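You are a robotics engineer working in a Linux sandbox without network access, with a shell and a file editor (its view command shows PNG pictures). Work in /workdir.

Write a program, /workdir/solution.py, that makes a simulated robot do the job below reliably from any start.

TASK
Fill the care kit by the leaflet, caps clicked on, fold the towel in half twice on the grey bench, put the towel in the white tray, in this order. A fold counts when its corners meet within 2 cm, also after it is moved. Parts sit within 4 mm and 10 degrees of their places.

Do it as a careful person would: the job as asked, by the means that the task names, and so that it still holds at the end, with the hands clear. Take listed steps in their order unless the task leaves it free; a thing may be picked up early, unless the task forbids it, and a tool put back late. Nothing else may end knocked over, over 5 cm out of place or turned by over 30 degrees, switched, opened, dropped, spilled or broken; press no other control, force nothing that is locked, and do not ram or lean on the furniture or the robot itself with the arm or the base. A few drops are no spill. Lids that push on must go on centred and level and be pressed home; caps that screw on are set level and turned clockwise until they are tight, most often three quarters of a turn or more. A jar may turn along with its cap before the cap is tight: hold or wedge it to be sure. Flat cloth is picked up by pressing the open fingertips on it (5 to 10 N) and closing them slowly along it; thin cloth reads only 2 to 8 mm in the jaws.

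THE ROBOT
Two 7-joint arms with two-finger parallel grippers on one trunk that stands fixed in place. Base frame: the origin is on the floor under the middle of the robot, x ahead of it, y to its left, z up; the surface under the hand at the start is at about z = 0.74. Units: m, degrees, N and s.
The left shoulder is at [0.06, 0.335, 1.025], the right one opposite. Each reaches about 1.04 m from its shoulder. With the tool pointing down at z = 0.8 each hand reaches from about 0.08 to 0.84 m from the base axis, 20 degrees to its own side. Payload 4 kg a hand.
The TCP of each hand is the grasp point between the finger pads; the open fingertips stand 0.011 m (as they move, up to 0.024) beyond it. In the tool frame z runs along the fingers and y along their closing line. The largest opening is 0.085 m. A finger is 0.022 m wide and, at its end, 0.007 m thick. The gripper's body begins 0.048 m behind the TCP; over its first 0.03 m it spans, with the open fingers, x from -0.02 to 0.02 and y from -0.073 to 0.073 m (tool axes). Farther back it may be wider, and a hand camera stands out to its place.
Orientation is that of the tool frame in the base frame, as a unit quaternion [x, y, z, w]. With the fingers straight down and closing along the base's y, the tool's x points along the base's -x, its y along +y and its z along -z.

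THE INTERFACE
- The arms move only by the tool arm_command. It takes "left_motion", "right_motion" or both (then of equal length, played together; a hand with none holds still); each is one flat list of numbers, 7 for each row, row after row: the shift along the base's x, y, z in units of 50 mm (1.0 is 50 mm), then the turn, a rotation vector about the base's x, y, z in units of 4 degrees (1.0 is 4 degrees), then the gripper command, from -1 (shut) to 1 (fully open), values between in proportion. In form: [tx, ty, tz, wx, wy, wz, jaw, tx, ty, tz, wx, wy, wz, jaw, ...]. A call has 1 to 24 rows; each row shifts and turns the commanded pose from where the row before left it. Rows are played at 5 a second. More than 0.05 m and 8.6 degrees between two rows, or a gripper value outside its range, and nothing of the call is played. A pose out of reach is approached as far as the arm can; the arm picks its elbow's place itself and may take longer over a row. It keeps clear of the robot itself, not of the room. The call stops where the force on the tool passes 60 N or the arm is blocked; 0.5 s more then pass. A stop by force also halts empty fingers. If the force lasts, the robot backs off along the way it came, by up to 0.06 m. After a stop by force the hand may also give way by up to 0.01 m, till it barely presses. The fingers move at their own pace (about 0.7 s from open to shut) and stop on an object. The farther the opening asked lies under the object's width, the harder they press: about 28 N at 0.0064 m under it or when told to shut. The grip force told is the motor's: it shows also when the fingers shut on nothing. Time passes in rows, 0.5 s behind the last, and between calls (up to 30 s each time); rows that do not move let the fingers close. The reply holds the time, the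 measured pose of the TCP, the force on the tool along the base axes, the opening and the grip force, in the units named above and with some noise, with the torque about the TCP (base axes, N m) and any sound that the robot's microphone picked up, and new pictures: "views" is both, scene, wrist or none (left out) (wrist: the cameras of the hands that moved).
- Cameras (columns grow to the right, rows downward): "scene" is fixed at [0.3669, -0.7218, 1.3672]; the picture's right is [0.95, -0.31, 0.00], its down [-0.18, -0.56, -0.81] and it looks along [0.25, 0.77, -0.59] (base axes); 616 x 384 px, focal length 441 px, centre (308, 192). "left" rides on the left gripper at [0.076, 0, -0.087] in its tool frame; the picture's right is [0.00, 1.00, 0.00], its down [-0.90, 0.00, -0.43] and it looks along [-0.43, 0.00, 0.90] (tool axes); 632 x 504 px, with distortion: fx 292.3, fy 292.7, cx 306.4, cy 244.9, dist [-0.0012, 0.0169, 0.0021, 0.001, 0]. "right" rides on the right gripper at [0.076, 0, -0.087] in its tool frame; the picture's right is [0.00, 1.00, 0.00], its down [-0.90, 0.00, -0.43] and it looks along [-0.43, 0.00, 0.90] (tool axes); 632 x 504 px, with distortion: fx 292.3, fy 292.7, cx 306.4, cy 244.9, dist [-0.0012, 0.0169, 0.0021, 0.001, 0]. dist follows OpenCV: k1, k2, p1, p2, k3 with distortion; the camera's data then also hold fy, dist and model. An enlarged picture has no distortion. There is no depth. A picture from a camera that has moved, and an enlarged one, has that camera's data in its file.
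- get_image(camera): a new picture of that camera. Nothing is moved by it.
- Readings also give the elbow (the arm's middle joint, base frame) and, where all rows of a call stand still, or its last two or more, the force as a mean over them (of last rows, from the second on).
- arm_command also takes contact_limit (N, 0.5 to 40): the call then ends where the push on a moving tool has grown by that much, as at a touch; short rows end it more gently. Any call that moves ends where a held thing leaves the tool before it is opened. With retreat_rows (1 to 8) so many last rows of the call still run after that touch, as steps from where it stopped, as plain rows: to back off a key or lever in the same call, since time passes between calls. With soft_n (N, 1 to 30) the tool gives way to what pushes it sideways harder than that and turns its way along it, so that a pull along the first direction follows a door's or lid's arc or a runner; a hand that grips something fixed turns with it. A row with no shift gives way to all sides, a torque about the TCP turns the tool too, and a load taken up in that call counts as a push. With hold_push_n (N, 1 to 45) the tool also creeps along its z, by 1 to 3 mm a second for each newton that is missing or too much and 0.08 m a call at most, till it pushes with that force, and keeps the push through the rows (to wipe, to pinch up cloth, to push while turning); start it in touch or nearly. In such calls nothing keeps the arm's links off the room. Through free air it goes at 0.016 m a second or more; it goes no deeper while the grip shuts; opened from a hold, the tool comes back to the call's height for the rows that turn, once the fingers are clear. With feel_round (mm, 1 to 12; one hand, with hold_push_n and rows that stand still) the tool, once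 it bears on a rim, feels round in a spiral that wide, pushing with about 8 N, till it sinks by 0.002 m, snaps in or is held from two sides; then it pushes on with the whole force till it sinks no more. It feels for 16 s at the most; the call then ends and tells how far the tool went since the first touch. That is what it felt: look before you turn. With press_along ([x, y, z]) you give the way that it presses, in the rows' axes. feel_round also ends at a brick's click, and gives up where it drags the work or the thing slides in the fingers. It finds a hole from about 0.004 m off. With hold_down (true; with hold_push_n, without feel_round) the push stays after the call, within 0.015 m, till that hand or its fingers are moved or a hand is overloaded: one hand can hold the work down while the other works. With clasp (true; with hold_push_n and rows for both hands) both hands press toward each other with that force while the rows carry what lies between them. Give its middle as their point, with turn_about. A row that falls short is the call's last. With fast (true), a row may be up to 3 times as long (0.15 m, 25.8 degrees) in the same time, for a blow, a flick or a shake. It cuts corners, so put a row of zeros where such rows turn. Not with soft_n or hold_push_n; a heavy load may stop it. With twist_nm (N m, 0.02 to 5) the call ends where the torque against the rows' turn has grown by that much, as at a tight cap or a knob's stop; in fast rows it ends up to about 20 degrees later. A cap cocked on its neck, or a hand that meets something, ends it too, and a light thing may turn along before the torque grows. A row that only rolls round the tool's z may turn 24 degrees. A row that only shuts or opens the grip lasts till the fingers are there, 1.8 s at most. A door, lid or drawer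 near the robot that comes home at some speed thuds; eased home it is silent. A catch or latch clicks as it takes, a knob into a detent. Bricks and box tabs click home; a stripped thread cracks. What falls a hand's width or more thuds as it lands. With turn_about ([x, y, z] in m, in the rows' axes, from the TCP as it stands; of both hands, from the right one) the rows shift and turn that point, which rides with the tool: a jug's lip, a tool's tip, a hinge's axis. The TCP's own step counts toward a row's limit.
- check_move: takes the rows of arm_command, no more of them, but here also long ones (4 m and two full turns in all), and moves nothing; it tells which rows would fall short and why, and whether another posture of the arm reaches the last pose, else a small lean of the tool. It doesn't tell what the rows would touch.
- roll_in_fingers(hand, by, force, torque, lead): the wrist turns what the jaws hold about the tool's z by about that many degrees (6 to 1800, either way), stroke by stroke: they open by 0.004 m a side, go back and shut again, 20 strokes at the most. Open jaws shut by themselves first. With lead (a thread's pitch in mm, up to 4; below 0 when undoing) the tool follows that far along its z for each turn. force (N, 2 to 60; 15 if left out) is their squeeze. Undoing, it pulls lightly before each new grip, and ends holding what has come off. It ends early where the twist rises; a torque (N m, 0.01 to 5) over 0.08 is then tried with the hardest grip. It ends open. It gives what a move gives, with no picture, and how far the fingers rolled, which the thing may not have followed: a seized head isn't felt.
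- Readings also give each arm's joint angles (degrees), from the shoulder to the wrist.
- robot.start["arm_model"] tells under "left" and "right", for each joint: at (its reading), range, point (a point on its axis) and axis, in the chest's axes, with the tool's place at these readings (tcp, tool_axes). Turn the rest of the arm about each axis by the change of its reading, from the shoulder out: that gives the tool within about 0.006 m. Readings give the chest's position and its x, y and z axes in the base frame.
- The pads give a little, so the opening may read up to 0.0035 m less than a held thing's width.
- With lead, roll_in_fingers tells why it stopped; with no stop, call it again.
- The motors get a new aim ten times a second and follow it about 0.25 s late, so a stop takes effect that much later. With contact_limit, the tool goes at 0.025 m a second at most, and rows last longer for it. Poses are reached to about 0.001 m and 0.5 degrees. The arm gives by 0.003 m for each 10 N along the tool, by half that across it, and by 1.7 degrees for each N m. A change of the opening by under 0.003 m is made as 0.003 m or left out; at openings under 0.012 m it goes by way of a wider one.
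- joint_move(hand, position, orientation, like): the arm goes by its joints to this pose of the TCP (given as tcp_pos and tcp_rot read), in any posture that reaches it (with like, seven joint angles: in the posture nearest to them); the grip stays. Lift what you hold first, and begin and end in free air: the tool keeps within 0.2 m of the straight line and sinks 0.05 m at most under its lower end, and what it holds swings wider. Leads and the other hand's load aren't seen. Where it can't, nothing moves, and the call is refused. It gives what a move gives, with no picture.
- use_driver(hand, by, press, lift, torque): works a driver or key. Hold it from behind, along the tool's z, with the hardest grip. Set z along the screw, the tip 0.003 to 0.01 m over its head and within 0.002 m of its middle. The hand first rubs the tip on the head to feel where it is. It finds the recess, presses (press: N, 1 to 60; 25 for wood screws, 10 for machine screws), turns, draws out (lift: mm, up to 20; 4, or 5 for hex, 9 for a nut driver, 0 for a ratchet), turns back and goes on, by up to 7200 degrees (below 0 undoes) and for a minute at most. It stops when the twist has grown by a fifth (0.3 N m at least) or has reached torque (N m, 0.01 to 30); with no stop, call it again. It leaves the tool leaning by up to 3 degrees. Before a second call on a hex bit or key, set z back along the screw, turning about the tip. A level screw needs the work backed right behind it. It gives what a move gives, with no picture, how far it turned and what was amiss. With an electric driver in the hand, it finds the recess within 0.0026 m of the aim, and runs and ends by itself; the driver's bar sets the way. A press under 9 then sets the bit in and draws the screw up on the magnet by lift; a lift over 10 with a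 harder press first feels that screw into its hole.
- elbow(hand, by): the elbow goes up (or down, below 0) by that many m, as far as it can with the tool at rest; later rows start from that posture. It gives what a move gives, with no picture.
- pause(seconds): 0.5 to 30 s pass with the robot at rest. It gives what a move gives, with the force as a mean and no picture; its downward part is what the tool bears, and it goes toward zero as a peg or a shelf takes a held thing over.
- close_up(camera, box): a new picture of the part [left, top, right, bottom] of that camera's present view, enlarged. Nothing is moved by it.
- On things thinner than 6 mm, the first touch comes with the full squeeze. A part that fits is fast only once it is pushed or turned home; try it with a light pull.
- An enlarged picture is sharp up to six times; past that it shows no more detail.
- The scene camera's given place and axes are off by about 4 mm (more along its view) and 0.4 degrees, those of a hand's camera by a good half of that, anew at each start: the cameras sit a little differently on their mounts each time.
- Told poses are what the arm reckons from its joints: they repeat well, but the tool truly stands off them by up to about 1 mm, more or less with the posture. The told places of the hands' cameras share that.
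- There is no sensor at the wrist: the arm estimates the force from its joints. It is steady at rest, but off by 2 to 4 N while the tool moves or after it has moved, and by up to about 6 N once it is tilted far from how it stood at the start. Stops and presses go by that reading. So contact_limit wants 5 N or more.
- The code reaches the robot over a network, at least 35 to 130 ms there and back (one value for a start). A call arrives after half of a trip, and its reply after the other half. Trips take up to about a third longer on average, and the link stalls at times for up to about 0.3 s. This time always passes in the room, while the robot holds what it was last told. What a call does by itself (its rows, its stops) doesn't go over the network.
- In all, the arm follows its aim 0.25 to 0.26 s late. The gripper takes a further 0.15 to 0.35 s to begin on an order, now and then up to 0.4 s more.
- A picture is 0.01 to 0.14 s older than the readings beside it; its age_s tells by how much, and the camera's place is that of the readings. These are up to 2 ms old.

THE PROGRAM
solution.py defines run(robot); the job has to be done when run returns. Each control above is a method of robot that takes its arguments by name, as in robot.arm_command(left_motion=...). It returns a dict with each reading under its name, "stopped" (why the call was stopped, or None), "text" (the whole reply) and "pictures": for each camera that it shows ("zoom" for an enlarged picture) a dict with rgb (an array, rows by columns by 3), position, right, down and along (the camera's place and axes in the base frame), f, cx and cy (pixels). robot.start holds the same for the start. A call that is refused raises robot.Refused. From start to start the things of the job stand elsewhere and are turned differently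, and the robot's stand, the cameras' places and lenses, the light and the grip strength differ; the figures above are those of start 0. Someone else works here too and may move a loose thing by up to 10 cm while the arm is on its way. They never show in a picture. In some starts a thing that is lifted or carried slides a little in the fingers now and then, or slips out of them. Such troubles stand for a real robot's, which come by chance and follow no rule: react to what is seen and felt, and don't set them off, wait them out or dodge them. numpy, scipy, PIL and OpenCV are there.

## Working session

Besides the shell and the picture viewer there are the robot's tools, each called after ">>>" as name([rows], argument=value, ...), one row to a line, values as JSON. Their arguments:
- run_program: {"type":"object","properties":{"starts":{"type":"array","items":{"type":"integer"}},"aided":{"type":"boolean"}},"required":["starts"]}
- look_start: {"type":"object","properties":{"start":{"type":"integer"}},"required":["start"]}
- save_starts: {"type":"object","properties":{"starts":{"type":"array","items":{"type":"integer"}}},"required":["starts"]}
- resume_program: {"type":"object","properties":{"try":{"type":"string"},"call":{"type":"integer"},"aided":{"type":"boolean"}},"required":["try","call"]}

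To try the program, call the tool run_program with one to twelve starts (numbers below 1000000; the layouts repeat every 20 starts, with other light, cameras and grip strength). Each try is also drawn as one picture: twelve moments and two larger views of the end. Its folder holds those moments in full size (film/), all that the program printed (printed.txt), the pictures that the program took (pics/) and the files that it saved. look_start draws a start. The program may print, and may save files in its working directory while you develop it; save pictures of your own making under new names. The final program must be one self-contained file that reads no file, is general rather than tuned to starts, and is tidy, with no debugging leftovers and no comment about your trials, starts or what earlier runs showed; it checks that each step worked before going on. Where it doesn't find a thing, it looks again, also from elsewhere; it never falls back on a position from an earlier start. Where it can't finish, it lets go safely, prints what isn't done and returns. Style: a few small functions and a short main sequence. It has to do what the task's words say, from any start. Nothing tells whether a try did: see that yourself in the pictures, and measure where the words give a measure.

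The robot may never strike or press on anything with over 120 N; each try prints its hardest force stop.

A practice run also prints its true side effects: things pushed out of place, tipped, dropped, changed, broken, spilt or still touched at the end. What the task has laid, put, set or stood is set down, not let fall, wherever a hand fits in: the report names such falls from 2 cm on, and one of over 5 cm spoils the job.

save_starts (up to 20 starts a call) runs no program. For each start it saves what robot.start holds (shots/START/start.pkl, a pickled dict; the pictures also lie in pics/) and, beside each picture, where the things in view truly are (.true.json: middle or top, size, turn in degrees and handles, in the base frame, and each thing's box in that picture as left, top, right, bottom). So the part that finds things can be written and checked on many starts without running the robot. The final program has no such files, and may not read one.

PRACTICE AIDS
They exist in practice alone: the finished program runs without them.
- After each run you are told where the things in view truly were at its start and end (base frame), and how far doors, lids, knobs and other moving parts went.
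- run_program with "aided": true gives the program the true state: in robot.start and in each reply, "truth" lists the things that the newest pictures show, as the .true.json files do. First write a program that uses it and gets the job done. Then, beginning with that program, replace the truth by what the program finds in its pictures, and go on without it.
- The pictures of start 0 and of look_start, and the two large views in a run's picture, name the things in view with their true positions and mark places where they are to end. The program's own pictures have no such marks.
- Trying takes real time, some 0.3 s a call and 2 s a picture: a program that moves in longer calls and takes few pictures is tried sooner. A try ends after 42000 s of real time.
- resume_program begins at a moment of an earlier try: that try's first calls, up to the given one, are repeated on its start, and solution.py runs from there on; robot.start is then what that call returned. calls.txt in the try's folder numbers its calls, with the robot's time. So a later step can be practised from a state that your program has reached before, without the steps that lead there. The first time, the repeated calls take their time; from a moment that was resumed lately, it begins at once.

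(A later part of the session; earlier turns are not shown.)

>>> run_program(starts=[0,1,2,5,6,7,8,10,11,13,18,19], aided=true)

```text
start 0: the program ran to its end; ended at 125 s after 50 calls; force stops 0; side effects: none; picture: runs/042_start0/film.png
truly, at the start (base frame, m): white tray middle [0.571, -0.221, 0.751], turned 165.0 degrees; lens mist bottle middle [0.512, -0.21, 0.781], turned 165.0 degrees; black dust blower middle [0.622, -0.237, 0.79], turned 165.0 degrees; anti-fog dropper middle [0.643, -0.18, 0.774], turned 165.0 degrees; seal grease pot middle [0.585, -0.165, 0.761], turned 165.0 degrees; purple lens brush middle [0.527, -0.15, 0.773], turned 165.0 degrees; yellow swab tube middle [0.563, -0.223, 0.775], turned 165.0 degrees; blue mist cap middle [0.664, -0.128, 0.756], turned 165.0 degrees; green dropper cap middle [0.534, -0.094, 0.754], turned 165.0 degrees; orange grease lid middle [0.618, -0.116, 0.749], turned 165.0 degrees; purple brush cap middle [0.573, -0.104, 0.757], turned 165.0 degrees; towel middle [0.605, 0.154, 0.766], its own corners [[0.695, 0.095, 0.742], [0.683, 0.203, 0.741], [0.529, 0.182, 0.741], [0.552, 0.093, 0.741]], 29% lying open; grey bench top [0.748, -0.236, 0.74], turned 90.0 degrees; white tray top [0.585, -0.168, 0.744], turned 165.0 degrees; care kit leaflet middle [0.873, -0.117, 0.873], turned -89.0 degrees
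truly, at the end (base frame, m): white tray middle [0.571, -0.221, 0.751], turned 165.0 degrees; lens mist bottle middle [0.512, -0.21, 0.781], turned 165.0 degrees; black dust blower middle [0.622, -0.237, 0.79], turned 165.0 degrees; anti-fog dropper middle [0.643, -0.18, 0.774], turned 165.0 degrees; seal grease pot middle [0.585, -0.165, 0.761], turned 165.0 degrees; purple lens brush middle [0.527, -0.15, 0.773], turned 165.0 degrees; yellow swab tube middle [0.563, -0.223, 0.775], turned 165.0 degrees; blue mist cap middle [0.664, -0.128, 0.756], turned 165.0 degrees; green dropper cap middle [0.534, -0.094, 0.754], turned 165.0 degrees; orange grease lid middle [0.618, -0.116, 0.749], turned 165.0 degrees; purple brush cap middle [0.573, -0.104, 0.757], turned 165.0 degrees; towel middle [0.452, 0.217, 0.75], its own corners [[0.377, 0.148, 0.749], [0.374, 0.155, 0.768], [0.388, 0.142, 0.753], [0.394, 0.153, 0.743]], 24% lying open; grey bench top [0.748, -0.236, 0.74], turned 90.0 degrees; white tray top [0.585, -0.168, 0.744], turned 165.0 degrees

start 1: the program ran to its end; ended at 113 s after 49 calls; force stops 0; side effects: none; picture: runs/042_start1/film.png
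truly, at the start (base frame, m): white tray middle [0.536, -0.372, 0.751], turned 1.0 degrees; lens mist bottle middle [0.596, -0.367, 0.781], turned 1.0 degrees; black dust blower middle [0.482, -0.37, 0.79], turned 1.0 degrees; anti-fog dropper middle [0.477, -0.431, 0.774], turned 1.0 degrees; seal grease pot middle [0.537, -0.43, 0.761], turned 1.0 degrees; purple lens brush middle [0.597, -0.429, 0.773], turned 1.0 degrees; yellow swab tube middle [0.543, -0.368, 0.775], turned 1.0 degrees; blue mist cap middle [0.471, -0.487, 0.756], turned 0.0 degrees; green dropper cap middle [0.605, -0.485, 0.754], turned 0.0 degrees; orange grease lid middle [0.518, -0.486, 0.749], turned 0.0 degrees; purple brush cap middle [0.565, -0.486, 0.757], turned 0.0 degrees; towel middle [0.494, 0.056, 0.768], its own corners [[0.596, 0.022, 0.742], [0.56, 0.118, 0.741], [0.413, 0.06, 0.742], [0.461, -0.016, 0.741]], 29% lying open; grey bench top [0.648, -0.286, 0.74], turned 90.0 degrees; white tray top [0.536, -0.427, 0.744], turned 1.0 degrees; care kit leaflet middle [0.771, -0.203, 0.873], turned -91.0 degrees
truly, at the end (base frame, m): white tray middle [0.536, -0.372, 0.751], turned 1.0 degrees; lens mist bottle middle [0.596, -0.367, 0.781], turned 1.0 degrees; black dust blower middle [0.482, -0.37, 0.79], turned 1.0 degrees; anti-fog dropper middle [0.477, -0.431, 0.774], turned 1.0 degrees; seal grease pot middle [0.537, -0.43, 0.761], turned 1.0 degrees; purple lens brush middle [0.597, -0.429, 0.773], turned 1.0 degrees; yellow swab tube middle [0.543, -0.368, 0.775], turned 1.0 degrees; blue mist cap middle [0.471, -0.487, 0.756], turned 0.0 degrees; green dropper cap middle [0.605, -0.485, 0.754], turned 0.0 degrees; orange grease lid middle [0.518, -0.486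, 0.749], turned 0.0 degrees; purple brush cap middle [0.565, -0.486, 0.757], turned 0.0 degrees; towel middle [0.388, 0.234, 0.749], its own corners [[0.313, 0.104, 0.741], [0.326, 0.249, 0.756], [0.337, 0.307, 0.781], [0.363, 0.106, 0.744]], 40% lying open; grey bench top [0.648, -0.286, 0.74], turned 90.0 degrees; white tray top [0.536, -0.427, 0.744], turned 1.0 degrees; teal t-shirt middle [0.657, -0.806, 0.772], its own corners (two of the hem, then the upper outer ends) [[0.643, -0.721, 0.742], [0.661, -0.798, 0.741], [0.559, -0.854, 0.741], [0.731, -0.749, 0.741]], the middle of its top edge [0.629, -0.896, 0.742], 21% lying open

start 2: the program ran to its end; ended at 114 s after 49 calls; force stops 0; side effects: none; picture: runs/042_start2/film.png
truly, at the start (base frame, m): white tray middle [0.555, -0.325, 0.751], turned 172.0 degrees; lens mist bottle middle [0.495, -0.321, 0.781], turned 172.0 degrees; black dust blower middle [0.608, -0.335, 0.79], turned 172.0 degrees; anti-fog dropper middle [0.622, -0.276, 0.774], turned 172.0 degrees; seal grease pot middle [0.563, -0.268, 0.761], turned 172.0 degrees; purple lens brush middle [0.503, -0.26, 0.773], turned 172.0 degrees; yellow swab tube middle [0.547, -0.328, 0.775], turned 172.0 degrees; blue mist cap middle [0.635, -0.221, 0.756], turned 172.0 degrees; green dropper cap middle [0.503, -0.203, 0.754], turned 172.0 degrees; orange grease lid middle [0.589, -0.215, 0.749], turned 172.0 degrees; purple brush cap middle [0.542, -0.209, 0.757], turned 172.0 degrees; towel middle [0.534, 0.06, 0.769], its own corners [[0.62, -0.006, 0.744], [0.615, 0.103, 0.741], [0.46, 0.092, 0.742], [0.479, 0.002, 0.741]], 28% lying open; grey bench top [0.698, -0.336, 0.74], turned 90.0 degrees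; white tray top [0.562, -0.271, 0.744], turned 172.0 degrees; care kit leaflet middle [0.823, -0.236, 0.873], turned -90.0 degrees
truly, at the end (base frame, m): white tray middle [0.555, -0.325, 0.751], turned 172.0 degrees; lens mist bottle middle [0.495, -0.321, 0.781], turned 172.0 degrees; black dust blower middle [0.608, -0.335, 0.79], turned 172.0 degrees; anti-fog dropper middle [0.622, -0.276, 0.774], turned 172.0 degrees; seal grease pot middle [0.563, -0.268, 0.761], turned 172.0 degrees; purple lens brush middle [0.503, -0.26, 0.773], turned 172.0 degrees; yellow swab tube middle [0.547, -0.328, 0.775], turned 172.0 degrees; blue mist cap middle [0.635, -0.221, 0.756], turned 172.0 degrees; green dropper cap middle [0.503, -0.203, 0.754], turned 172.0 degrees; orange grease lid middle [0.589, -0.215, 0.749], turned 172.0 degrees; purple brush cap middle [0.542, -0.209, 0.757], turned 172.0 degrees; towel middle [0.426, 0.125, 0.751], its own corners [[0.351, 0.048, 0.746], [0.358, 0.054, 0.755], [0.376, 0.053, 0.758], [0.408, 0.055, 0.743]], 25% lying open; grey bench top [0.698, -0.336, 0.74], turned 90.0 degrees; white tray top [0.562, -0.271, 0.744], turned 172.0 degrees; care kit leaflet middle [0.823, -0.236, 0.873], turned -90.0 degrees

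start 5: the program ran to its end; ended at 114 s after 49 calls; force stops 0; side effects: none; picture: runs/042_start5/film.png
truly, at the start (base frame, m): white tray middle [0.418, -0.404, 0.751], turned 83.0 degrees; lens mist bottle middle [0.421, -0.344, 0.781], turned 83.0 degrees; black dust blower middle [0.41, -0.458, 0.79], turned 83.0 degrees; anti-fog dropper middle [0.469, -0.471, 0.774], turned 83.0 degrees; seal grease pot middle [0.476, -0.411, 0.761], turned 83.0 degrees; purple lens brush middle [0.483, -0.352, 0.773], turned 83.0 degrees; yellow swab tube middle [0.415, -0.397, 0.775], turned 83.0 degrees; blue mist cap middle [0.524, -0.483, 0.756], turned 83.0 degrees; green dropper cap middle [0.54, -0.35, 0.754], turned 83.0 degrees; orange grease lid middle [0.529, -0.437, 0.749], turned 83.0 degrees; purple brush cap middle [0.535, -0.39, 0.757], turned 83.0 degrees; towel middle [0.478, 0.033, 0.767], its own corners [[0.577, -0.004, 0.742], [0.542, 0.095, 0.741], [0.397, 0.036, 0.742], [0.442, -0.038, 0.741]], 28% lying open; grey bench top [0.598, -0.336, 0.74], turned 90.0 degrees; white tray top [0.473, -0.411, 0.744], turned 83.0 degrees; care kit leaflet middle [0.724, -0.221, 0.873], turned -96.0 degrees
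truly, at the end (base frame, m): white tray middle [0.418, -0.404, 0.751], turned 83.0 degrees; lens mist bottle middle [0.421, -0.344, 0.781], turned 83.0 degrees; black dust blower middle [0.41, -0.458, 0.79], turned 83.0 degrees; anti-fog dropper middle [0.469, -0.471, 0.774], turned 83.0 degrees; seal grease pot middle [0.476, -0.411, 0.761], turned 83.0 degrees; purple lens brush middle [0.483, -0.352, 0.773], turned 83.0 degrees; yellow swab tube middle [0.415, -0.397, 0.775], turned 83.0 degrees; blue mist cap middle [0.524, -0.483, 0.756], turned 83.0 degrees; green dropper cap middle [0.54, -0.35, 0.754], turned 83.0 degrees; orange grease lid middle [0.529, -0.437, 0.749], turned 83.0 degrees; purple brush cap middle [0.535, -0.39, 0.757], turned 83.0 degrees; towel middle [0.334, 0.153, 0.747], its own corners [[0.281, 0.028, 0.744], [0.289, 0.122, 0.755], [0.285, 0.106, 0.763], [0.291, 0.036, 0.743]], 35% lying open; grey bench top [0.598, -0.336, 0.74], turned 90.0 degrees; white tray top [0.473, -0.411, 0.744], turned 83.0 degrees; teal t-shirt middle [0.608, -0.856, 0.772], its own corners (two of the hem, then the upper outer ends) [[0.593, -0.77, 0.742], [0.612, -0.847, 0.741], [0.509, -0.904, 0.741], [0.682, -0.799, 0.741]], the middle of its top edge [0.58, -0.946, 0.742], 21% lying open

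start 6: the program ran to its end; ended at 80 s after 35 calls; force stops 0; side effects: none; picture: runs/042_start6/film.png
truly, at the start (base frame, m): white tray middle [0.565, -0.218, 0.751], turned -14.0 degrees; lens mist bottle middle [0.624, -0.229, 0.781], turned -14.0 degrees; black dust blower middle [0.513, -0.203, 0.79], turned -14.0 degrees; anti-fog dropper middle [0.493, -0.259, 0.774], turned -14.0 degrees; seal grease pot middle [0.551, -0.274, 0.761], turned -14.0 degrees; purple lens brush middle [0.609, -0.289, 0.773], turned -14.0 degrees; yellow swab tube middle [0.573, -0.216, 0.775], turned -14.0 degrees; blue mist cap middle [0.473, -0.312, 0.756], turned -14.0 degrees; green dropper cap middle [0.603, -0.345, 0.754], turned -14.0 degrees; orange grease lid middle [0.519, -0.324, 0.749], turned -14.0 degrees; purple brush cap middle [0.564, -0.335, 0.757], turned -14.0 degrees; towel middle [0.511, 0.222, 0.769], its own corners [[0.609, 0.171, 0.744], [0.582, 0.27, 0.741], [0.433, 0.236, 0.742], [0.469, 0.169, 0.741]], 29% lying open; grey bench top [0.748, -0.186, 0.74], turned 90.0 degrees; white tray top [0.552, -0.271, 0.744], turned -14.0 degrees
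truly, at the end (base frame, m): white tray middle [0.565, -0.218, 0.751], turned -14.0 degrees; black dust blower middle [0.513, -0.203, 0.79], turned -14.0 degrees; anti-fog dropper middle [0.493, -0.259, 0.774], turned -14.0 degrees; seal grease pot middle [0.551, -0.274, 0.761], turned -14.0 degrees; yellow swab tube middle [0.573, -0.216, 0.775], turned -14.0 degrees; blue mist cap middle [0.473, -0.312, 0.756], turned -14.0 degrees; green dropper cap middle [0.603, -0.345, 0.754], turned -14.0 degrees; orange grease lid middle [0.519, -0.324, 0.749], turned -14.0 degrees; purple brush cap middle [0.564, -0.335, 0.757], turned -14.0 degrees; towel middle [0.553, 0.218, 0.746], its own corners [[0.668, 0.134, 0.754], [0.649, 0.279, 0.741], [0.409, 0.342, 0.744], [0.458, 0.061, 0.741]], 70% lying open; care kit leaflet middle [0.868, -0.064, 0.873], turned -91.0 degrees

start 7: the program ran to its end; ended at 114 s after 49 calls; force stops 0; side effects: none; picture: runs/042_start7/film.png
truly, at the start (base frame, m): white tray middle [0.628, -0.425, 0.751], turned 75.0 degrees; lens mist bottle middle [0.639, -0.366, 0.781], turned 75.0 degrees; black dust blower middle [0.613, -0.477, 0.79], turned 75.0 degrees; anti-fog dropper middle [0.669, -0.497, 0.774], turned 75.0 degrees; seal grease pot middle [0.684, -0.439, 0.761], turned 75.0 degrees; purple lens brush middle [0.699, -0.381, 0.773], turned 75.0 degrees; yellow swab tube middle [0.626, -0.417, 0.775], turned 75.0 degrees; blue mist cap middle [0.722, -0.517, 0.756], turned 75.0 degrees; green dropper cap middle [0.756, -0.388, 0.754], turned 75.0 degrees; orange grease lid middle [0.734, -0.472, 0.749], turned 75.0 degrees; purple brush cap middle [0.746, -0.426, 0.757], turned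 75.0 degrees; towel middle [0.546, 0.017, 0.77], its own corners [[0.637, -0.041, 0.745], [0.622, 0.064, 0.741], [0.468, 0.04, 0.742], [0.494, -0.046, 0.741]], 28% lying open; grey bench top [0.798, -0.386, 0.74], turned 90.0 degrees; white tray top [0.681, -0.439, 0.744], turned 75.0 degrees
truly, at the end (base frame, m): white tray middle [0.628, -0.425, 0.751], turned 75.0 degrees; lens mist bottle middle [0.639, -0.366, 0.781], turned 75.0 degrees; black dust blower middle [0.613, -0.477, 0.79], turned 75.0 degrees; anti-fog dropper middle [0.669, -0.497, 0.774], turned 75.0 degrees; seal grease pot middle [0.684, -0.439, 0.761], turned 75.0 degrees; purple lens brush middle [0.699, -0.381, 0.773], turned 75.0 degrees; yellow swab tube middle [0.626, -0.417, 0.775], turned 75.0 degrees; blue mist cap middle [0.722, -0.517, 0.756], turned 75.0 degrees; green dropper cap middle [0.756, -0.388, 0.754], turned 75.0 degrees; orange grease lid middle [0.734, -0.472, 0.749], turned 75.0 degrees; purple brush cap middle [0.746, -0.426, 0.757], turned 75.0 degrees; towel middle [0.511, 0.143, 0.743], its own corners [[0.435, -0.01, 0.751], [0.43, 0.264, 0.718], [0.453, 0.263, 0.743], [0.5, 0.008, 0.745]], 50% lying open; grey bench top [0.798, -0.386, 0.74], turned 90.0 degrees

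start 8: the program ran to its end; ended at 134 s after 53 calls; force stops 0; side effects: none; picture: runs/042_start8/film.png
truly, at the start (base frame, m): white tray middle [0.346, -0.428, 0.751], turned -10.0 degrees; lens mist bottle middle [0.406, -0.434, 0.781], turned -10.0 degrees; black dust blower middle [0.293, -0.417, 0.79], turned -10.0 degrees; anti-fog dropper middle [0.277, -0.475, 0.774], turned -10.0 degrees; seal grease pot middle [0.336, -0.485, 0.761], turned -10.0 degrees; purple lens brush middle [0.395, -0.495, 0.773], turned -10.0 degrees; yellow swab tube middle [0.353, -0.425, 0.775], turned -10.0 degrees; blue mist cap middle [0.261, -0.529, 0.756], turned -10.0 degrees; green dropper cap middle [0.393, -0.552, 0.754], turned -10.0 degrees; orange grease lid middle [0.308, -0.537, 0.749], turned -10.0 degrees; purple brush cap middle [0.354, -0.545, 0.757], turned -10.0 degrees; towel middle [0.402, 0.022, 0.769], its own corners [[0.505, -0.005, 0.744], [0.477, 0.084, 0.741], [0.321, 0.021, 0.742], [0.375, -0.054, 0.741]], 29% lying open; grey bench top [0.598, -0.336, 0.74], turned 90.0 degrees; white tray top [0.336, -0.482, 0.744], turned -10.0 degrees; care kit leaflet middle [0.722, -0.206, 0.873], turned -85.0 degrees
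truly, at the end (base frame, m): white tray middle [0.346, -0.428, 0.751], turned -10.0 degrees; lens mist bottle middle [0.406, -0.434, 0.781], turned -10.0 degrees; black dust blower middle [0.293, -0.417, 0.79], turned -10.0 degrees; anti-fog dropper middle [0.277, -0.475, 0.774], turned -10.0 degrees; seal grease pot middle [0.336, -0.485, 0.761], turned -10.0 degrees; purple lens brush middle [0.395, -0.495, 0.773], turned -10.0 degrees; yellow swab tube middle [0.353, -0.425, 0.775], turned -10.0 degrees; blue mist cap middle [0.261, -0.529, 0.756], turned -10.0 degrees; green dropper cap middle [0.393, -0.552, 0.754], turned -10.0 degrees; orange grease lid middle [0.308, -0.537, 0.749], turned -10.0 degrees; purple brush cap middle [0.354, -0.545, 0.757], turned -10.0 degrees; towel middle [0.329, 0.151, 0.749], its own corners [[0.261, 0.044, 0.745], [0.238, 0.292, 0.741], [0.316, 0.047, 0.761], [0.276, 0.056, 0.745]], 36% lying open; grey bench top [0.598, -0.336, 0.74], turned 90.0 degrees; white tray top [0.336, -0.482, 0.744], turned -10.0 degrees; care kit leaflet middle [0.722, -0.206, 0.873], turned -85.0 degrees

start 10: the program ran to its end; ended at 116 s after 51 calls; force stops 0; side effects: none; picture: runs/042_start10/film.png
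truly, at the start (base frame, m): white tray middle [0.36, -0.478, 0.751], turned 17.0 degrees; lens mist bottle middle [0.416, -0.457, 0.781], turned 17.0 degrees; black dust blower middle [0.308, -0.492, 0.79], turned 17.0 degrees; anti-fog dropper middle [0.32, -0.551, 0.774], turned 17.0 degrees; seal grease pot middle [0.377, -0.533, 0.761], turned 17.0 degrees; purple lens brush middle [0.434, -0.516, 0.773], turned 17.0 degrees; yellow swab tube middle [0.366, -0.472, 0.775], turned 17.0 degrees; blue mist cap middle [0.33, -0.606, 0.756], turned 17.0 degrees; green dropper cap middle [0.458, -0.567, 0.754], turned 17.0 degrees; orange grease lid middle [0.375, -0.593, 0.749], turned 17.0 degrees; purple brush cap middle [0.42, -0.579, 0.757], turned 17.0 degrees; towel middle [0.396, -0.045, 0.769], its own corners [[0.502, -0.066, 0.744], [0.443, 0.029, 0.741], [0.315, -0.055, 0.741], [0.375, -0.122, 0.741]], 28% lying open; grey bench top [0.598, -0.386, 0.74], turned 90.0 degrees; white tray top [0.376, -0.531, 0.744], turned 17.0 degrees; teal t-shirt middle [0.607, -0.906, 0.772], its own corners (two of the hem, then the upper outer ends) [[0.593, -0.821, 0.742], [0.611, -0.898, 0.741], [0.509, -0.954, 0.741], [0.681, -0.849, 0.741]], the middle of its top edge [0.579, -0.996, 0.742], 21% lying open; care kit leaflet middle [0.721, -0.254, 0.873], turned -98.0 degrees
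truly, at the end (base frame, m): white tray middle [0.36, -0.478, 0.751], turned 17.0 degrees; lens mist bottle middle [0.416, -0.457, 0.781], turned 17.0 degrees; black dust blower middle [0.308, -0.492, 0.79], turned 17.0 degrees; anti-fog dropper middle [0.32, -0.551, 0.774], turned 17.0 degrees; seal grease pot middle [0.377, -0.533, 0.761], turned 17.0 degrees; purple lens brush middle [0.434, -0.516, 0.773], turned 17.0 degrees; yellow swab tube middle [0.366, -0.472, 0.775], turned 17.0 degrees; blue mist cap middle [0.33, -0.606, 0.756], turned 17.0 degrees; green dropper cap middle [0.458, -0.567, 0.754], turned 17.0 degrees; orange grease lid middle [0.375, -0.593, 0.749], turned 17.0 degrees; purple brush cap middle [0.42, -0.579, 0.757], turned 17.0 degrees; towel middle [0.317, 0.149, 0.744], its own corners [[0.25, -0.007, 0.748], [0.233, 0.238, 0.77], [0.292, 0.286, 0.734], [0.267, 0.007, 0.745]], 47% lying open; grey bench top [0.598, -0.386, 0.74], turned 90.0 degrees; white tray top [0.376, -0.531, 0.744], turned 17.0 degrees; care kit leaflet middle [0.721, -0.254, 0.873], turned -98.0 degrees

start 11: the program ran to its end; ended at 129 s after 51 calls; force stops 0; side effects: none; picture: runs/042_start11/film.png
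truly, at the start (base frame, m): white tray middle [0.417, -0.382, 0.751], turned 165.0 degrees; lens mist bottle middle [0.358, -0.371, 0.781], turned 165.0 degrees; black dust blower middle [0.469, -0.398, 0.79], turned 165.0 degrees; anti-fog dropper middle [0.49, -0.342, 0.774], turned 165.0 degrees; seal grease pot middle [0.432, -0.326, 0.761], turned 165.0 degrees; purple lens brush middle [0.374, -0.311, 0.773], turned 165.0 degrees; yellow swab tube middle [0.409, -0.384, 0.775], turned 165.0 degrees; blue mist cap middle [0.51, -0.289, 0.756], turned 165.0 degrees; green dropper cap middle [0.381, -0.255, 0.754], turned 165.0 degrees; orange grease lid middle [0.465, -0.277, 0.749], turned 165.0 degrees; purple brush cap middle [0.419, -0.265, 0.757], turned 165.0 degrees; towel middle [0.366, 0.024, 0.766], its own corners [[0.445, -0.044, 0.741], [0.458, 0.054, 0.741], [0.29, 0.058, 0.741], [0.308, -0.03, 0.741]], 28% lying open; grey bench top [0.598, -0.386, 0.74], turned 90.0 degrees; white tray top [0.431, -0.329, 0.744], turned 165.0 degrees; care kit leaflet middle [0.726, -0.322, 0.873], turned -86.0 degrees; teal t-shirt middle [0.607, -0.906, 0.772], its own corners (two of the hem, then the upper outer ends) [[0.593, -0.821, 0.742], [0.611, -0.898, 0.741], [0.509, -0.954, 0.741], [0.681, -0.849, 0.741]], the middle of its top edge [0.579, -0.996, 0.742], 21% lying open
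truly, at the end (base frame, m): white tray middle [0.417, -0.382, 0.751], turned 165.0 degrees; lens mist bottle middle [0.358, -0.371, 0.781], turned 165.0 degrees; black dust blower middle [0.469, -0.398, 0.79], turned 165.0 degrees; anti-fog dropper middle [0.49, -0.342, 0.774], turned 165.0 degrees; seal grease pot middle [0.432, -0.326, 0.761], turned 165.0 degrees; purple lens brush middle [0.374, -0.311, 0.773], turned 165.0 degrees; yellow swab tube middle [0.409, -0.384, 0.775], turned 165.0 degrees; blue mist cap middle [0.51, -0.289, 0.756], turned 165.0 degrees; green dropper cap middle [0.381, -0.255, 0.754], turned 165.0 degrees; orange grease lid middle [0.465, -0.277, 0.749], turned 165.0 degrees; purple brush cap middle [0.419, -0.265, 0.757], turned 165.0 degrees; towel middle [0.31, 0.156, 0.741], its own corners [[0.233, 0.008, 0.754], [0.228, 0.261, 0.712], [0.289, 0.281, 0.72], [0.295, 0.011, 0.744]], 48% lying open; grey bench top [0.598, -0.386, 0.74], turned 90.0 degrees; white tray top [0.431, -0.329, 0.744], turned 165.0 degrees; care kit leaflet middle [0.726, -0.322, 0.873], turned -86.0 degrees; teal t-shirt middle [0.607, -0.906, 0.772], its own corners (two of the hem, then the upper outer ends) [[0.593, -0.821, 0.742], [0.611, -0.898, 0.741], [0.509, -0.954, 0.741], [0.681, -0.849, 0.741]], the middle of its top edge [0.579, -0.996, 0.742], 21% lying open

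start 13: the program ran to its end; ended at 116 s after 49 calls; force stops 0; side effects: none; picture: runs/042_start13/film.png
truly, at the start (base frame, m): white tray middle [0.503, -0.4, 0.751], turned -90.0 degrees; lens mist bottle middle [0.507, -0.46, 0.781], turned -90.0 degrees; black dust blower middle [0.505, -0.346, 0.79], turned -90.0 degrees; anti-fog dropper middle [0.445, -0.34, 0.774], turned -90.0 degrees; seal grease pot middle [0.445, -0.4, 0.761], turned -90.0 degrees; purple lens brush middle [0.445, -0.46, 0.773], turned -90.0 degrees; yellow swab tube middle [0.507, -0.407, 0.775], turned -90.0 degrees; blue mist cap middle [0.389, -0.334, 0.756], turned -90.0 degrees; green dropper cap middle [0.389, -0.468, 0.754], turned -90.0 degrees; orange grease lid middle [0.389, -0.381, 0.749], turned -90.0 degrees; purple brush cap middle [0.389, -0.428, 0.757], turned -90.0 degrees; towel middle [0.531, 0.025, 0.768], its own corners [[0.625, -0.023, 0.744], [0.596, 0.074, 0.741], [0.448, 0.035, 0.741], [0.487, -0.046, 0.741]], 29% lying open; grey bench top [0.698, -0.336, 0.74], turned 90.0 degrees; white tray top [0.448, -0.4, 0.744], turned -90.0 degrees
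truly, at the end (base frame, m): white tray middle [0.503, -0.4, 0.751], turned -90.0 degrees; lens mist bottle middle [0.507, -0.46, 0.781], turned -90.0 degrees; black dust blower middle [0.505, -0.346, 0.79], turned -90.0 degrees; anti-fog dropper middle [0.445, -0.34, 0.774], turned -90.0 degrees; seal grease pot middle [0.445, -0.4, 0.761], turned -90.0 degrees; purple lens brush middle [0.445, -0.46, 0.773], turned -90.0 degrees; yellow swab tube middle [0.507, -0.407, 0.775], turned -90.0 degrees; blue mist cap middle [0.389, -0.334, 0.756], turned -90.0 degrees; green dropper cap middle [0.389, -0.468, 0.754], turned -90.0 degrees; orange grease lid middle [0.389, -0.381, 0.749], turned -90.0 degrees; purple brush cap middle [0.389, -0.428, 0.757], turned -90.0 degrees; towel middle [0.412, 0.121, 0.751], its own corners [[0.352, 0.046, 0.744], [0.373, 0.061, 0.774], [0.386, 0.041, 0.769], [0.363, 0.056, 0.744]], 24% lying open; grey bench top [0.698, -0.336, 0.74], turned 90.0 degrees; white tray top [0.448, -0.4, 0.744], turned -90.0 degrees; care kit leaflet middle [0.825, -0.217, 0.873], turned -85.0 degrees

start 18: the program ran to its end; ended at 97 s after 45 calls; force stops 0; side effects: none; picture: runs/042_start18/film.png
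truly, at the start (base frame, m): white tray middle [0.531, -0.253, 0.751], turned -8.0 degrees; lens mist bottle middle [0.591, -0.258, 0.781], turned -8.0 degrees; black dust blower middle [0.478, -0.243, 0.79], turned -8.0 degrees; anti-fog dropper middle [0.463, -0.301, 0.774], turned -8.0 degrees; seal grease pot middle [0.523, -0.31, 0.761], turned -8.0 degrees; purple lens brush middle [0.582, -0.319, 0.773], turned -8.0 degrees; yellow swab tube middle [0.539, -0.25, 0.775], turned -8.0 degrees; blue mist cap middle [0.449, -0.356, 0.756], turned -8.0 degrees; green dropper cap middle [0.582, -0.376, 0.754], turned -8.0 degrees; orange grease lid middle [0.495, -0.363, 0.749], turned -8.0 degrees; purple brush cap middle [0.542, -0.37, 0.757], turned -8.0 degrees; towel middle [0.437, 0.196, 0.77], its own corners [[0.532, 0.142, 0.745], [0.509, 0.238, 0.741], [0.358, 0.21, 0.742], [0.391, 0.128, 0.741]], 29% lying open; grey bench top [0.648, -0.186, 0.74], turned 90.0 degrees; white tray top [0.523, -0.307, 0.744], turned -8.0 degrees; care kit leaflet middle [0.773, -0.064, 0.873], turned -88.0 degrees; teal t-shirt middle [0.658, -0.706, 0.772], its own corners (two of the hem, then the upper outer ends) [[0.643, -0.62, 0.742], [0.661, -0.697, 0.741], [0.559, -0.754, 0.741], [0.732, -0.649, 0.741]], the middle of its top edge [0.63, -0.796, 0.742], 21% lying open
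truly, at the end (base frame, m): white tray middle [0.531, -0.253, 0.751], turned -8.0 degrees; lens mist bottle middle [0.591, -0.258, 0.781], turned -8.0 degrees; black dust blower middle [0.478, -0.243, 0.79], turned -8.0 degrees; anti-fog dropper middle [0.463, -0.301, 0.774], turned -8.0 degrees; seal grease pot middle [0.523, -0.31, 0.761], turned -8.0 degrees; purple lens brush middle [0.582, -0.319, 0.773], turned -8.0 degrees; yellow swab tube middle [0.539, -0.25, 0.775], turned -8.0 degrees; blue mist cap middle [0.449, -0.356, 0.756], turned -8.0 degrees; green dropper cap middle [0.582, -0.376, 0.754], turned -8.0 degrees; orange grease lid middle [0.495, -0.363, 0.749], turned -8.0 degrees; purple brush cap middle [0.542, -0.37, 0.757], turned -8.0 degrees; towel middle [0.476, 0.294, 0.744], its own corners [[0.344, 0.151, 0.755], [0.354, 0.43, 0.741], [0.504, 0.427, 0.763], [0.563, 0.146, 0.741]], 73% lying open; grey bench top [0.648, -0.186, 0.74], turned 90.0 degrees; white tray top [0.523, -0.307, 0.744], turned -8.0 degrees; care kit leaflet middle [0.773, -0.064, 0.873], turned -88.0 degrees

start 19: the program ran to its end; ended at 121 s after 52 calls; force stops 0; side effects: none; picture: runs/042_start19/film.png
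truly, at the start (base frame, m): white tray middle [0.488, -0.366, 0.751], turned -21.0 degrees; lens mist bottle middle [0.545, -0.384, 0.781], turned -21.0 degrees; black dust blower middle [0.438, -0.345, 0.79], turned -21.0 degrees; anti-fog dropper middle [0.411, -0.399, 0.774], turned -21.0 degrees; seal grease pot middle [0.467, -0.42, 0.761], turned -21.0 degrees; purple lens brush middle [0.523, -0.442, 0.773], turned -21.0 degrees; yellow swab tube middle [0.496, -0.365, 0.775], turned -21.0 degrees; blue mist cap middle [0.386, -0.449, 0.756], turned -21.0 degrees; green dropper cap middle [0.511, -0.497, 0.754], turned -21.0 degrees; orange grease lid middle [0.43, -0.466, 0.749], turned -21.0 degrees; purple brush cap middle [0.473, -0.482, 0.757], turned -21.0 degrees; towel middle [0.466, 0.15, 0.767], its own corners [[0.542, 0.08, 0.746], [0.562, 0.176, 0.741], [0.393, 0.19, 0.741], [0.406, 0.098, 0.741]], 29% lying open; grey bench top [0.648, -0.286, 0.74], turned 90.0 degrees; white tray top [0.468, -0.417, 0.744], turned -21.0 degrees; teal t-shirt middle [0.657, -0.806, 0.772], its own corners (two of the hem, then the upper outer ends) [[0.643, -0.721, 0.742], [0.661, -0.798, 0.741], [0.559, -0.854, 0.741], [0.731, -0.749, 0.741]], the middle of its top edge [0.629, -0.896, 0.742], 21% lying open
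truly, at the end (base frame, m): white tray middle [0.488, -0.366, 0.751], turned -21.0 degrees; lens mist bottle middle [0.545, -0.384, 0.781], turned -21.0 degrees; black dust blower middle [0.438, -0.345, 0.79], turned -21.0 degrees; anti-fog dropper middle [0.411, -0.399, 0.774], turned -21.0 degrees; seal grease pot middle [0.467, -0.42, 0.761], turned -21.0 degrees; purple lens brush middle [0.523, -0.442, 0.773], turned -21.0 degrees; yellow swab tube middle [0.496, -0.365, 0.775], turned -21.0 degrees; blue mist cap middle [0.386, -0.449, 0.756], turned -21.0 degrees; green dropper cap middle [0.511, -0.497, 0.754], turned -21.0 degrees; orange grease lid middle [0.43, -0.466, 0.749], turned -21.0 degrees; purple brush cap middle [0.473, -0.482, 0.757], turned -21.0 degrees; towel middle [0.397, 0.181, 0.748], its own corners [[0.322, 0.09, 0.748], [0.328, 0.118, 0.743], [0.336, 0.144, 0.743], [0.379, 0.095, 0.745]], 27% lying open; grey bench top [0.648, -0.286, 0.74], turned 90.0 degrees; white tray top [0.468, -0.417, 0.744], turned -21.0 degrees; care kit leaflet middle [0.77, -0.181, 0.873], turned -95.0 degrees
```

```bash
cd /workdir && ls && cat src/a_base.py
```

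```text
__pycache__
build.sh
cal011.pkl
dev.py
exp_face.py
exp_flap.py
exp_fold.py
exp_fold2.py
exp_grip.py
exp_kit1.py
exp_kit2.py
exp_lay.py
exp_pat.py
exp_reach.py
exp_reach2.py
exp_rel.py
exp_rel2.py
exp_towel1.py
exp_towel2.py
exp_towel3.py
exp_towel4.py
exp_towel5.py
exp_towel6.py
fake.py
jl.py
kd.py
kin.py
lib0.py
m1.py
m2.py
m3.py
m4.py
mont.py
old_c_towel1.py
old_c_towel2.py
old_c_towel3.py
old_c_towel4.py
old_c_towel5.py
pics
queue.txt
runs
shots
smoke_towel.py
sol.py
solution.py
src
start0
t1.py
t2.py
t3.py
t4.py
t5.py
t6.py
t7.py
t8.py
t9.py
tl.py
truth.py
v1.py
v2.py
viz
vz.py
z1.py
"""Fill the care kit, fold the towel twice and lay it in the tray."""
import cv2
import numpy as np
from scipy import ndimage
from scipy.optimize import least_squares
from scipy.spatial.transform import Rotation

HANDS = ("left", "right")
SIDE = {"left": 1.0, "right": -1.0}
SHOULDER = {"left": np.array([0.06, 0.335, 1.025]), "right": np.array([0.06, -0.335, 1.025])}
WRIST_TO_TCP = 0.31
ARM_FOLDED, ARM_REACH = 0.262, 0.715
OPEN = 0.085
CAMERA_IN_TOOL = np.array([0.076, 0.0, -0.087])
CAMERA_PITCH = 25.5
UP = np.array([0.0, 0.0, 1.0])
FINGERS_DOWN = Rotation.from_quat([0.0, 1.0, 0.0, 0.0])


class Failed(Exception):
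    """A step of the job cannot be finished."""


# ---------------------------------------------------------------- geometry

def unit(v):
    return np.asarray(v, float) / max(np.linalg.norm(v), 1e-9)


def heading(degrees):
    return np.array([np.cos(np.radians(degrees)), np.sin(np.radians(degrees))])


def bearing(v):
    return float(np.degrees(np.arctan2(v[1], v[0])))


def wrap(degrees):
    return (degrees + 180.0) % 360.0 - 180.0


def across(v):
    return np.array([-v[1], v[0]])


def at_height(xy, z):
    xy = np.asarray(xy, float)[..., :2]
    return np.concatenate([xy, np.broadcast_to(z, xy.shape[:-1])[..., None]], axis=-1)


# ---------------------------------------------------------------- motion
# A pose is [x, y, z, yaw, lean x, lean y, opening]. The yaw is not wrapped, so that it also
# says which way round the wrist turns; at 180 the camera is on the far side of the hand.
# The lean is the horizontal direction, in degrees, that the fingers point to.

def pose(position, yaw, lean=(0.0, 0.0), opening=OPEN):
    return np.array([*position, yaw, *lean, opening], float)


def changed(p, shift=(0.0, 0.0, 0.0), z=None, opening=None):
    p = p.copy()
    p[:3] += shift
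    p[2] = p[2] if z is None else z
    p[6] = p[6] if opening is None else opening
    return p


def rotation(p):
    lean = Rotation.from_rotvec([p[5], -p[4], 0.0], degrees=True)
    return lean * Rotation.from_euler("z", p[3], degrees=True) * FINGERS_DOWN


def finger_length(opening):
    """How far the fingertips stand beyond the TCP; the linkage pushes them out as it shuts."""
    return np.sqrt(0.0575 ** 2 - (opening / 2 - 0.0055) ** 2) - 0.033


def easy_yaw(hand, xy):
    """The yaw at which the last joint is in the middle of its range."""
    return 180.0 + bearing(np.asarray(xy)[:2] - SHOULDER[hand][:2])


def stretch(hand, p, shifts=0.0):
    """Distance from the shoulder to the wrist, also with the pose shifted."""
    return np.linalg.norm(p[:3] + shifts - WRIST_TO_TCP * rotation(p).apply(UP) - SHOULDER[hand], axis=-1)


def within_reach(hand, p, outward=None):
    """The pose, with the fingers leant away from the shoulder or toward it as far as the arm needs."""
    p = p.copy()
    outward = unit(p[:2] - SHOULDER[hand][:2]) if outward is None else outward
    for _ in range(45):
        p[4:6] += outward * (int(stretch(hand, p) > ARM_REACH) - int(stretch(hand, p) < ARM_FOLDED))
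    return p


def rows(start, path):
    """The rows of arm_command that lead from a pose through the poses of a path."""
    numbers = []
    for last, p in zip([start, *path], path):
        turn = (rotation(p) * rotation(last).inv()).as_rotvec(degrees=True)
        numbers += [*(p[:3] - last[:3]) / 0.05, *turn / 4, np.clip(2 * p[6] / OPEN - 1, -1, 1)]
    return [float(v) for v in numbers]


class Arms:
    """Keeps the commanded pose of both hands and turns poses into rows."""

    def __init__(self, robot):
        self.robot = robot
        self.reply = robot.start
        self.pose = {}
        for hand in HANDS:
            yaw = easy_yaw(hand, self.position(hand)) - SIDE[hand] * self.reply[hand + "_joint angles"][6]
            self.pose[hand] = pose(self.position(hand), yaw, opening=min(self.width(hand), OPEN))
            self.sync(hand)

    def position(self, hand):
        return np.array(self.reply[hand + "_tcp_pos"])

    def force(self, hand):
        return np.array(self.reply[hand + "_force"])

    def width(self, hand):
        return self.reply[hand + "_gripper_width"]

    def sync(self, hand):
        """Take the measured pose as the commanded one."""
        old = self.pose[hand]
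        turn = Rotation.from_quat(self.reply[hand + "_tcp_rot"])
        along = turn.apply(UP)
        lean = unit(along[:2]) * np.degrees(np.arccos(min(-along[2], 1.0)))
        rest = rotation(pose(UP, 0.0, lean)).inv() * turn
        yaw = -bearing(rest.apply([1.0, 0.0, 0.0]))
        self.pose[hand] = pose(self.position(hand), old[3] + wrap(yaw - old[3]), lean, old[6])

    def play(self, paths, **options):
        """Play one pose a row for each hand in paths. Returns why it stopped early, if it did."""
        count = len(next(iter(paths.values())))
        for first in range(0, count, 24):
            motions = {hand + "_motion": rows(self.pose[hand], path[first:first + 24]) for hand, path in paths.items()}
            self.reply = self.robot.arm_command(**motions, **options)
            for hand, path in paths.items():
                self.pose[hand] = path[min(first + 24, count) - 1].copy()
            why = self.reply["stopped"] or ("fell short" if any(self.astray(hand) for hand in paths) else None)
            if why:
                for hand in paths:
                    self.sync(hand)
                return why
        return None

    def astray(self, hand):
        """Whether the hand is off its commanded pose without pressing on something."""
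        turn = Rotation.from_quat(self.reply[hand + "_tcp_rot"]) * rotation(self.pose[hand]).inv()
        off = np.linalg.norm(self.position(hand) - self.pose[hand][:3]) > 0.008 or turn.magnitude() > np.radians(6)
        return off and np.linalg.norm(self.force(hand)) < 9

    def move(self, *goals, step=0.04, rest=0, **options):
        """Go straight through the goals, each a dict of poses by hand, then stand for rest rows."""
        paths = {hand: [self.pose[hand]] for hand in goals[0]}
        for goal in goals:
            spans = [np.abs(goal[hand] - path[-1]) for hand, path in paths.items()]
            count = max(max(np.linalg.norm(s[:3]) / step, (s[3] + np.linalg.norm(s[4:6])) / 8.4) for s in spans)
            for hand, path in paths.items():
                path += list(np.linspace(path[-1], goal[hand], max(int(np.ceil(count - 1e-6)), 1) + 1)[1:])
        return self.play({hand: path[1:] + path[-1:] * rest for hand, path in paths.items()}, **options)

    def go(self, hand, *poses, **options):
        return self.move(*[{hand: p} for p in poses], **options)

    def reaches(self, *goals):
        """Whether the hands could go straight through the goals, eight at the most."""
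        motions = {}
        for hand in goals[0]:
            nodes = [self.pose[hand]] + [goal[hand] for goal in goals]
            motions[hand + "_motion"] = rows(nodes[0], [p for a, b in zip(nodes, nodes[1:]) for p in np.linspace(a, b, 4)[1:]])
        try:
            return "short" not in self.robot.check_move(**motions)["text"]
        except self.robot.Refused:
            return False

    def untwist(self, hand, p):
        """Go to a pose by the joints, with the elbow out, if the arm has wound itself round its shoulder."""
        joints = self.reply[hand + "_joint angles"]
        toward = -SIDE[hand] * bearing(self.pose[hand][:2] - SHOULDER[hand][:2])
        if joints[1] > 0 and abs(joints[0] - toward + 10) < 50:
            return
        like = [-SIDE[hand] * bearing(p[:2] - SHOULDER[hand][:2]) - 25, 25, -35, 85, 15, 75, SIDE[hand] * (easy_yaw(hand, p) - p[3])]
        try:
            self.reply = self.robot.joint_move(hand=hand, position=p[:3].tolist(), orientation=rotation(p).as_quat().tolist(),
                                               like=[float(np.clip(j, -170, 170)) for j in like])
        except self.robot.Refused:
            return
        self.pose[hand] = changed(p, opening=self.pose[hand][6])
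        self.sync(hand)

    def picture(self, hand, box=None):
        if box is None:
            return self.robot.get_image(camera=hand)["pictures"][hand]
        return self.robot.close_up(camera=hand, box=[int(v) for v in box])["pictures"]["zoom"]


# ---------------------------------------------------------------- pictures

def project(picture, points):
    """Pixels of points in the base frame."""
    d = np.asarray(points, float) - picture["position"]
    depth = np.maximum(d @ picture["along"], 1e-3)
    x, y = d @ picture["right"] / depth, d @ picture["down"] / depth
    if "dist" in picture:
        k1, k2, p1, p2, k3 = picture["dist"]
        r2 = np.minimum(x * x + y * y, 4.0)
        gain = 1 + r2 * (k1 + r2 * (k2 + r2 * k3))
        x, y = (x * gain + 2 * p1 * x * y + p2 * (r2 + 2 * x * x),
                y * gain + p1 * (r2 + 2 * y * y) + 2 * p2 * x * y)
    return np.stack([picture["cx"] + picture["f"] * x, picture["cy"] + picture.get("fy", picture["f"]) * y], axis=-1)


def sample(image, pixels, outside=0.0):
    """Values of an image at pixels (rows by columns by 2) that count from the picture's corner."""
    pixels = (pixels - 0.5).astype(np.float32)
    return cv2.remap(image, pixels[..., 0], pixels[..., 1], cv2.INTER_LINEAR,
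                     borderMode=cv2.BORDER_CONSTANT, borderValue=[outside] * 4)


class Plan:
    """A square grid on a level plane; the first index runs along x, the second along y."""

    def __init__(self, centre, half, cell, z):
        self.cell, self.z = cell, z
        self.size = 2 * int(round(half / cell)) + 1
        self.origin = np.asarray(centre, float)[:2] - cell * (self.size // 2)
        self.points = at_height(self.place(np.moveaxis(np.indices((self.size, self.size)), 0, -1)), z)

    def place(self, index):
        return self.origin + self.cell * np.asarray(index)

    def index(self, xy):
        return (np.asarray(xy)[..., :2] - self.origin) / self.cell

    def draw(self, picture, image, outside=0.0):
        return sample(image, project(picture, self.points), outside)


def bench_colour(picture):
    """The colour of the commonest plain, nearly grey surface in a picture."""
    rgb = cv2.GaussianBlur(picture["rgb"].astype(np.float32), (0, 0), 2)[::4, ::4].reshape(-1, 3) + 4
    tint = np.log(rgb[:, [0, 2]] / rgb[:, [1]])
    grey = (np.abs(tint).max(axis=1) < 0.28) & (rgb[:, 1] > 0.5 * np.percentile(rgb[:, 1], 90))
    if grey.sum() < 50:
        return np.full(3, 160.0)
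    votes, *edges = np.histogram2d(*tint[grey].T, bins=56, range=[[-0.28, 0.28]] * 2)
    peak = np.unravel_index(ndimage.gaussian_filter(votes, 1.0).argmax(), votes.shape)
    mode = np.array([edge[k] + 0.005 for edge, k in zip(edges, peak)])
    return np.median(rgb[grey & (np.abs(tint - mode).max(axis=1) < 0.04)], axis=0)


def balanced(picture, white=None, blur=0.8):
    """The picture's colours relative to the bench's."""
    rgb = cv2.GaussianBlur(picture["rgb"].astype(np.float32), (0, 0), blur) + 4
    return (rgb / (bench_colour(picture) if white is None else white)).astype(np.float32)


def view_pose(hand, target, distance, yaw, lean=0.0, off_axis=0.0, opening=OPEN):
    """A pose whose camera has the target off_axis degrees above the middle of its picture.
    The fingers lean toward the camera's side by lean degrees."""
    p = pose(UP, yaw, -lean * heading(yaw), opening)
    angle = np.radians(CAMERA_PITCH - off_axis)
    p[:3] = target - rotation(p).apply(CAMERA_IN_TOOL + distance * np.array([-np.sin(angle), 0.0, np.cos(angle)]))
    return p
```

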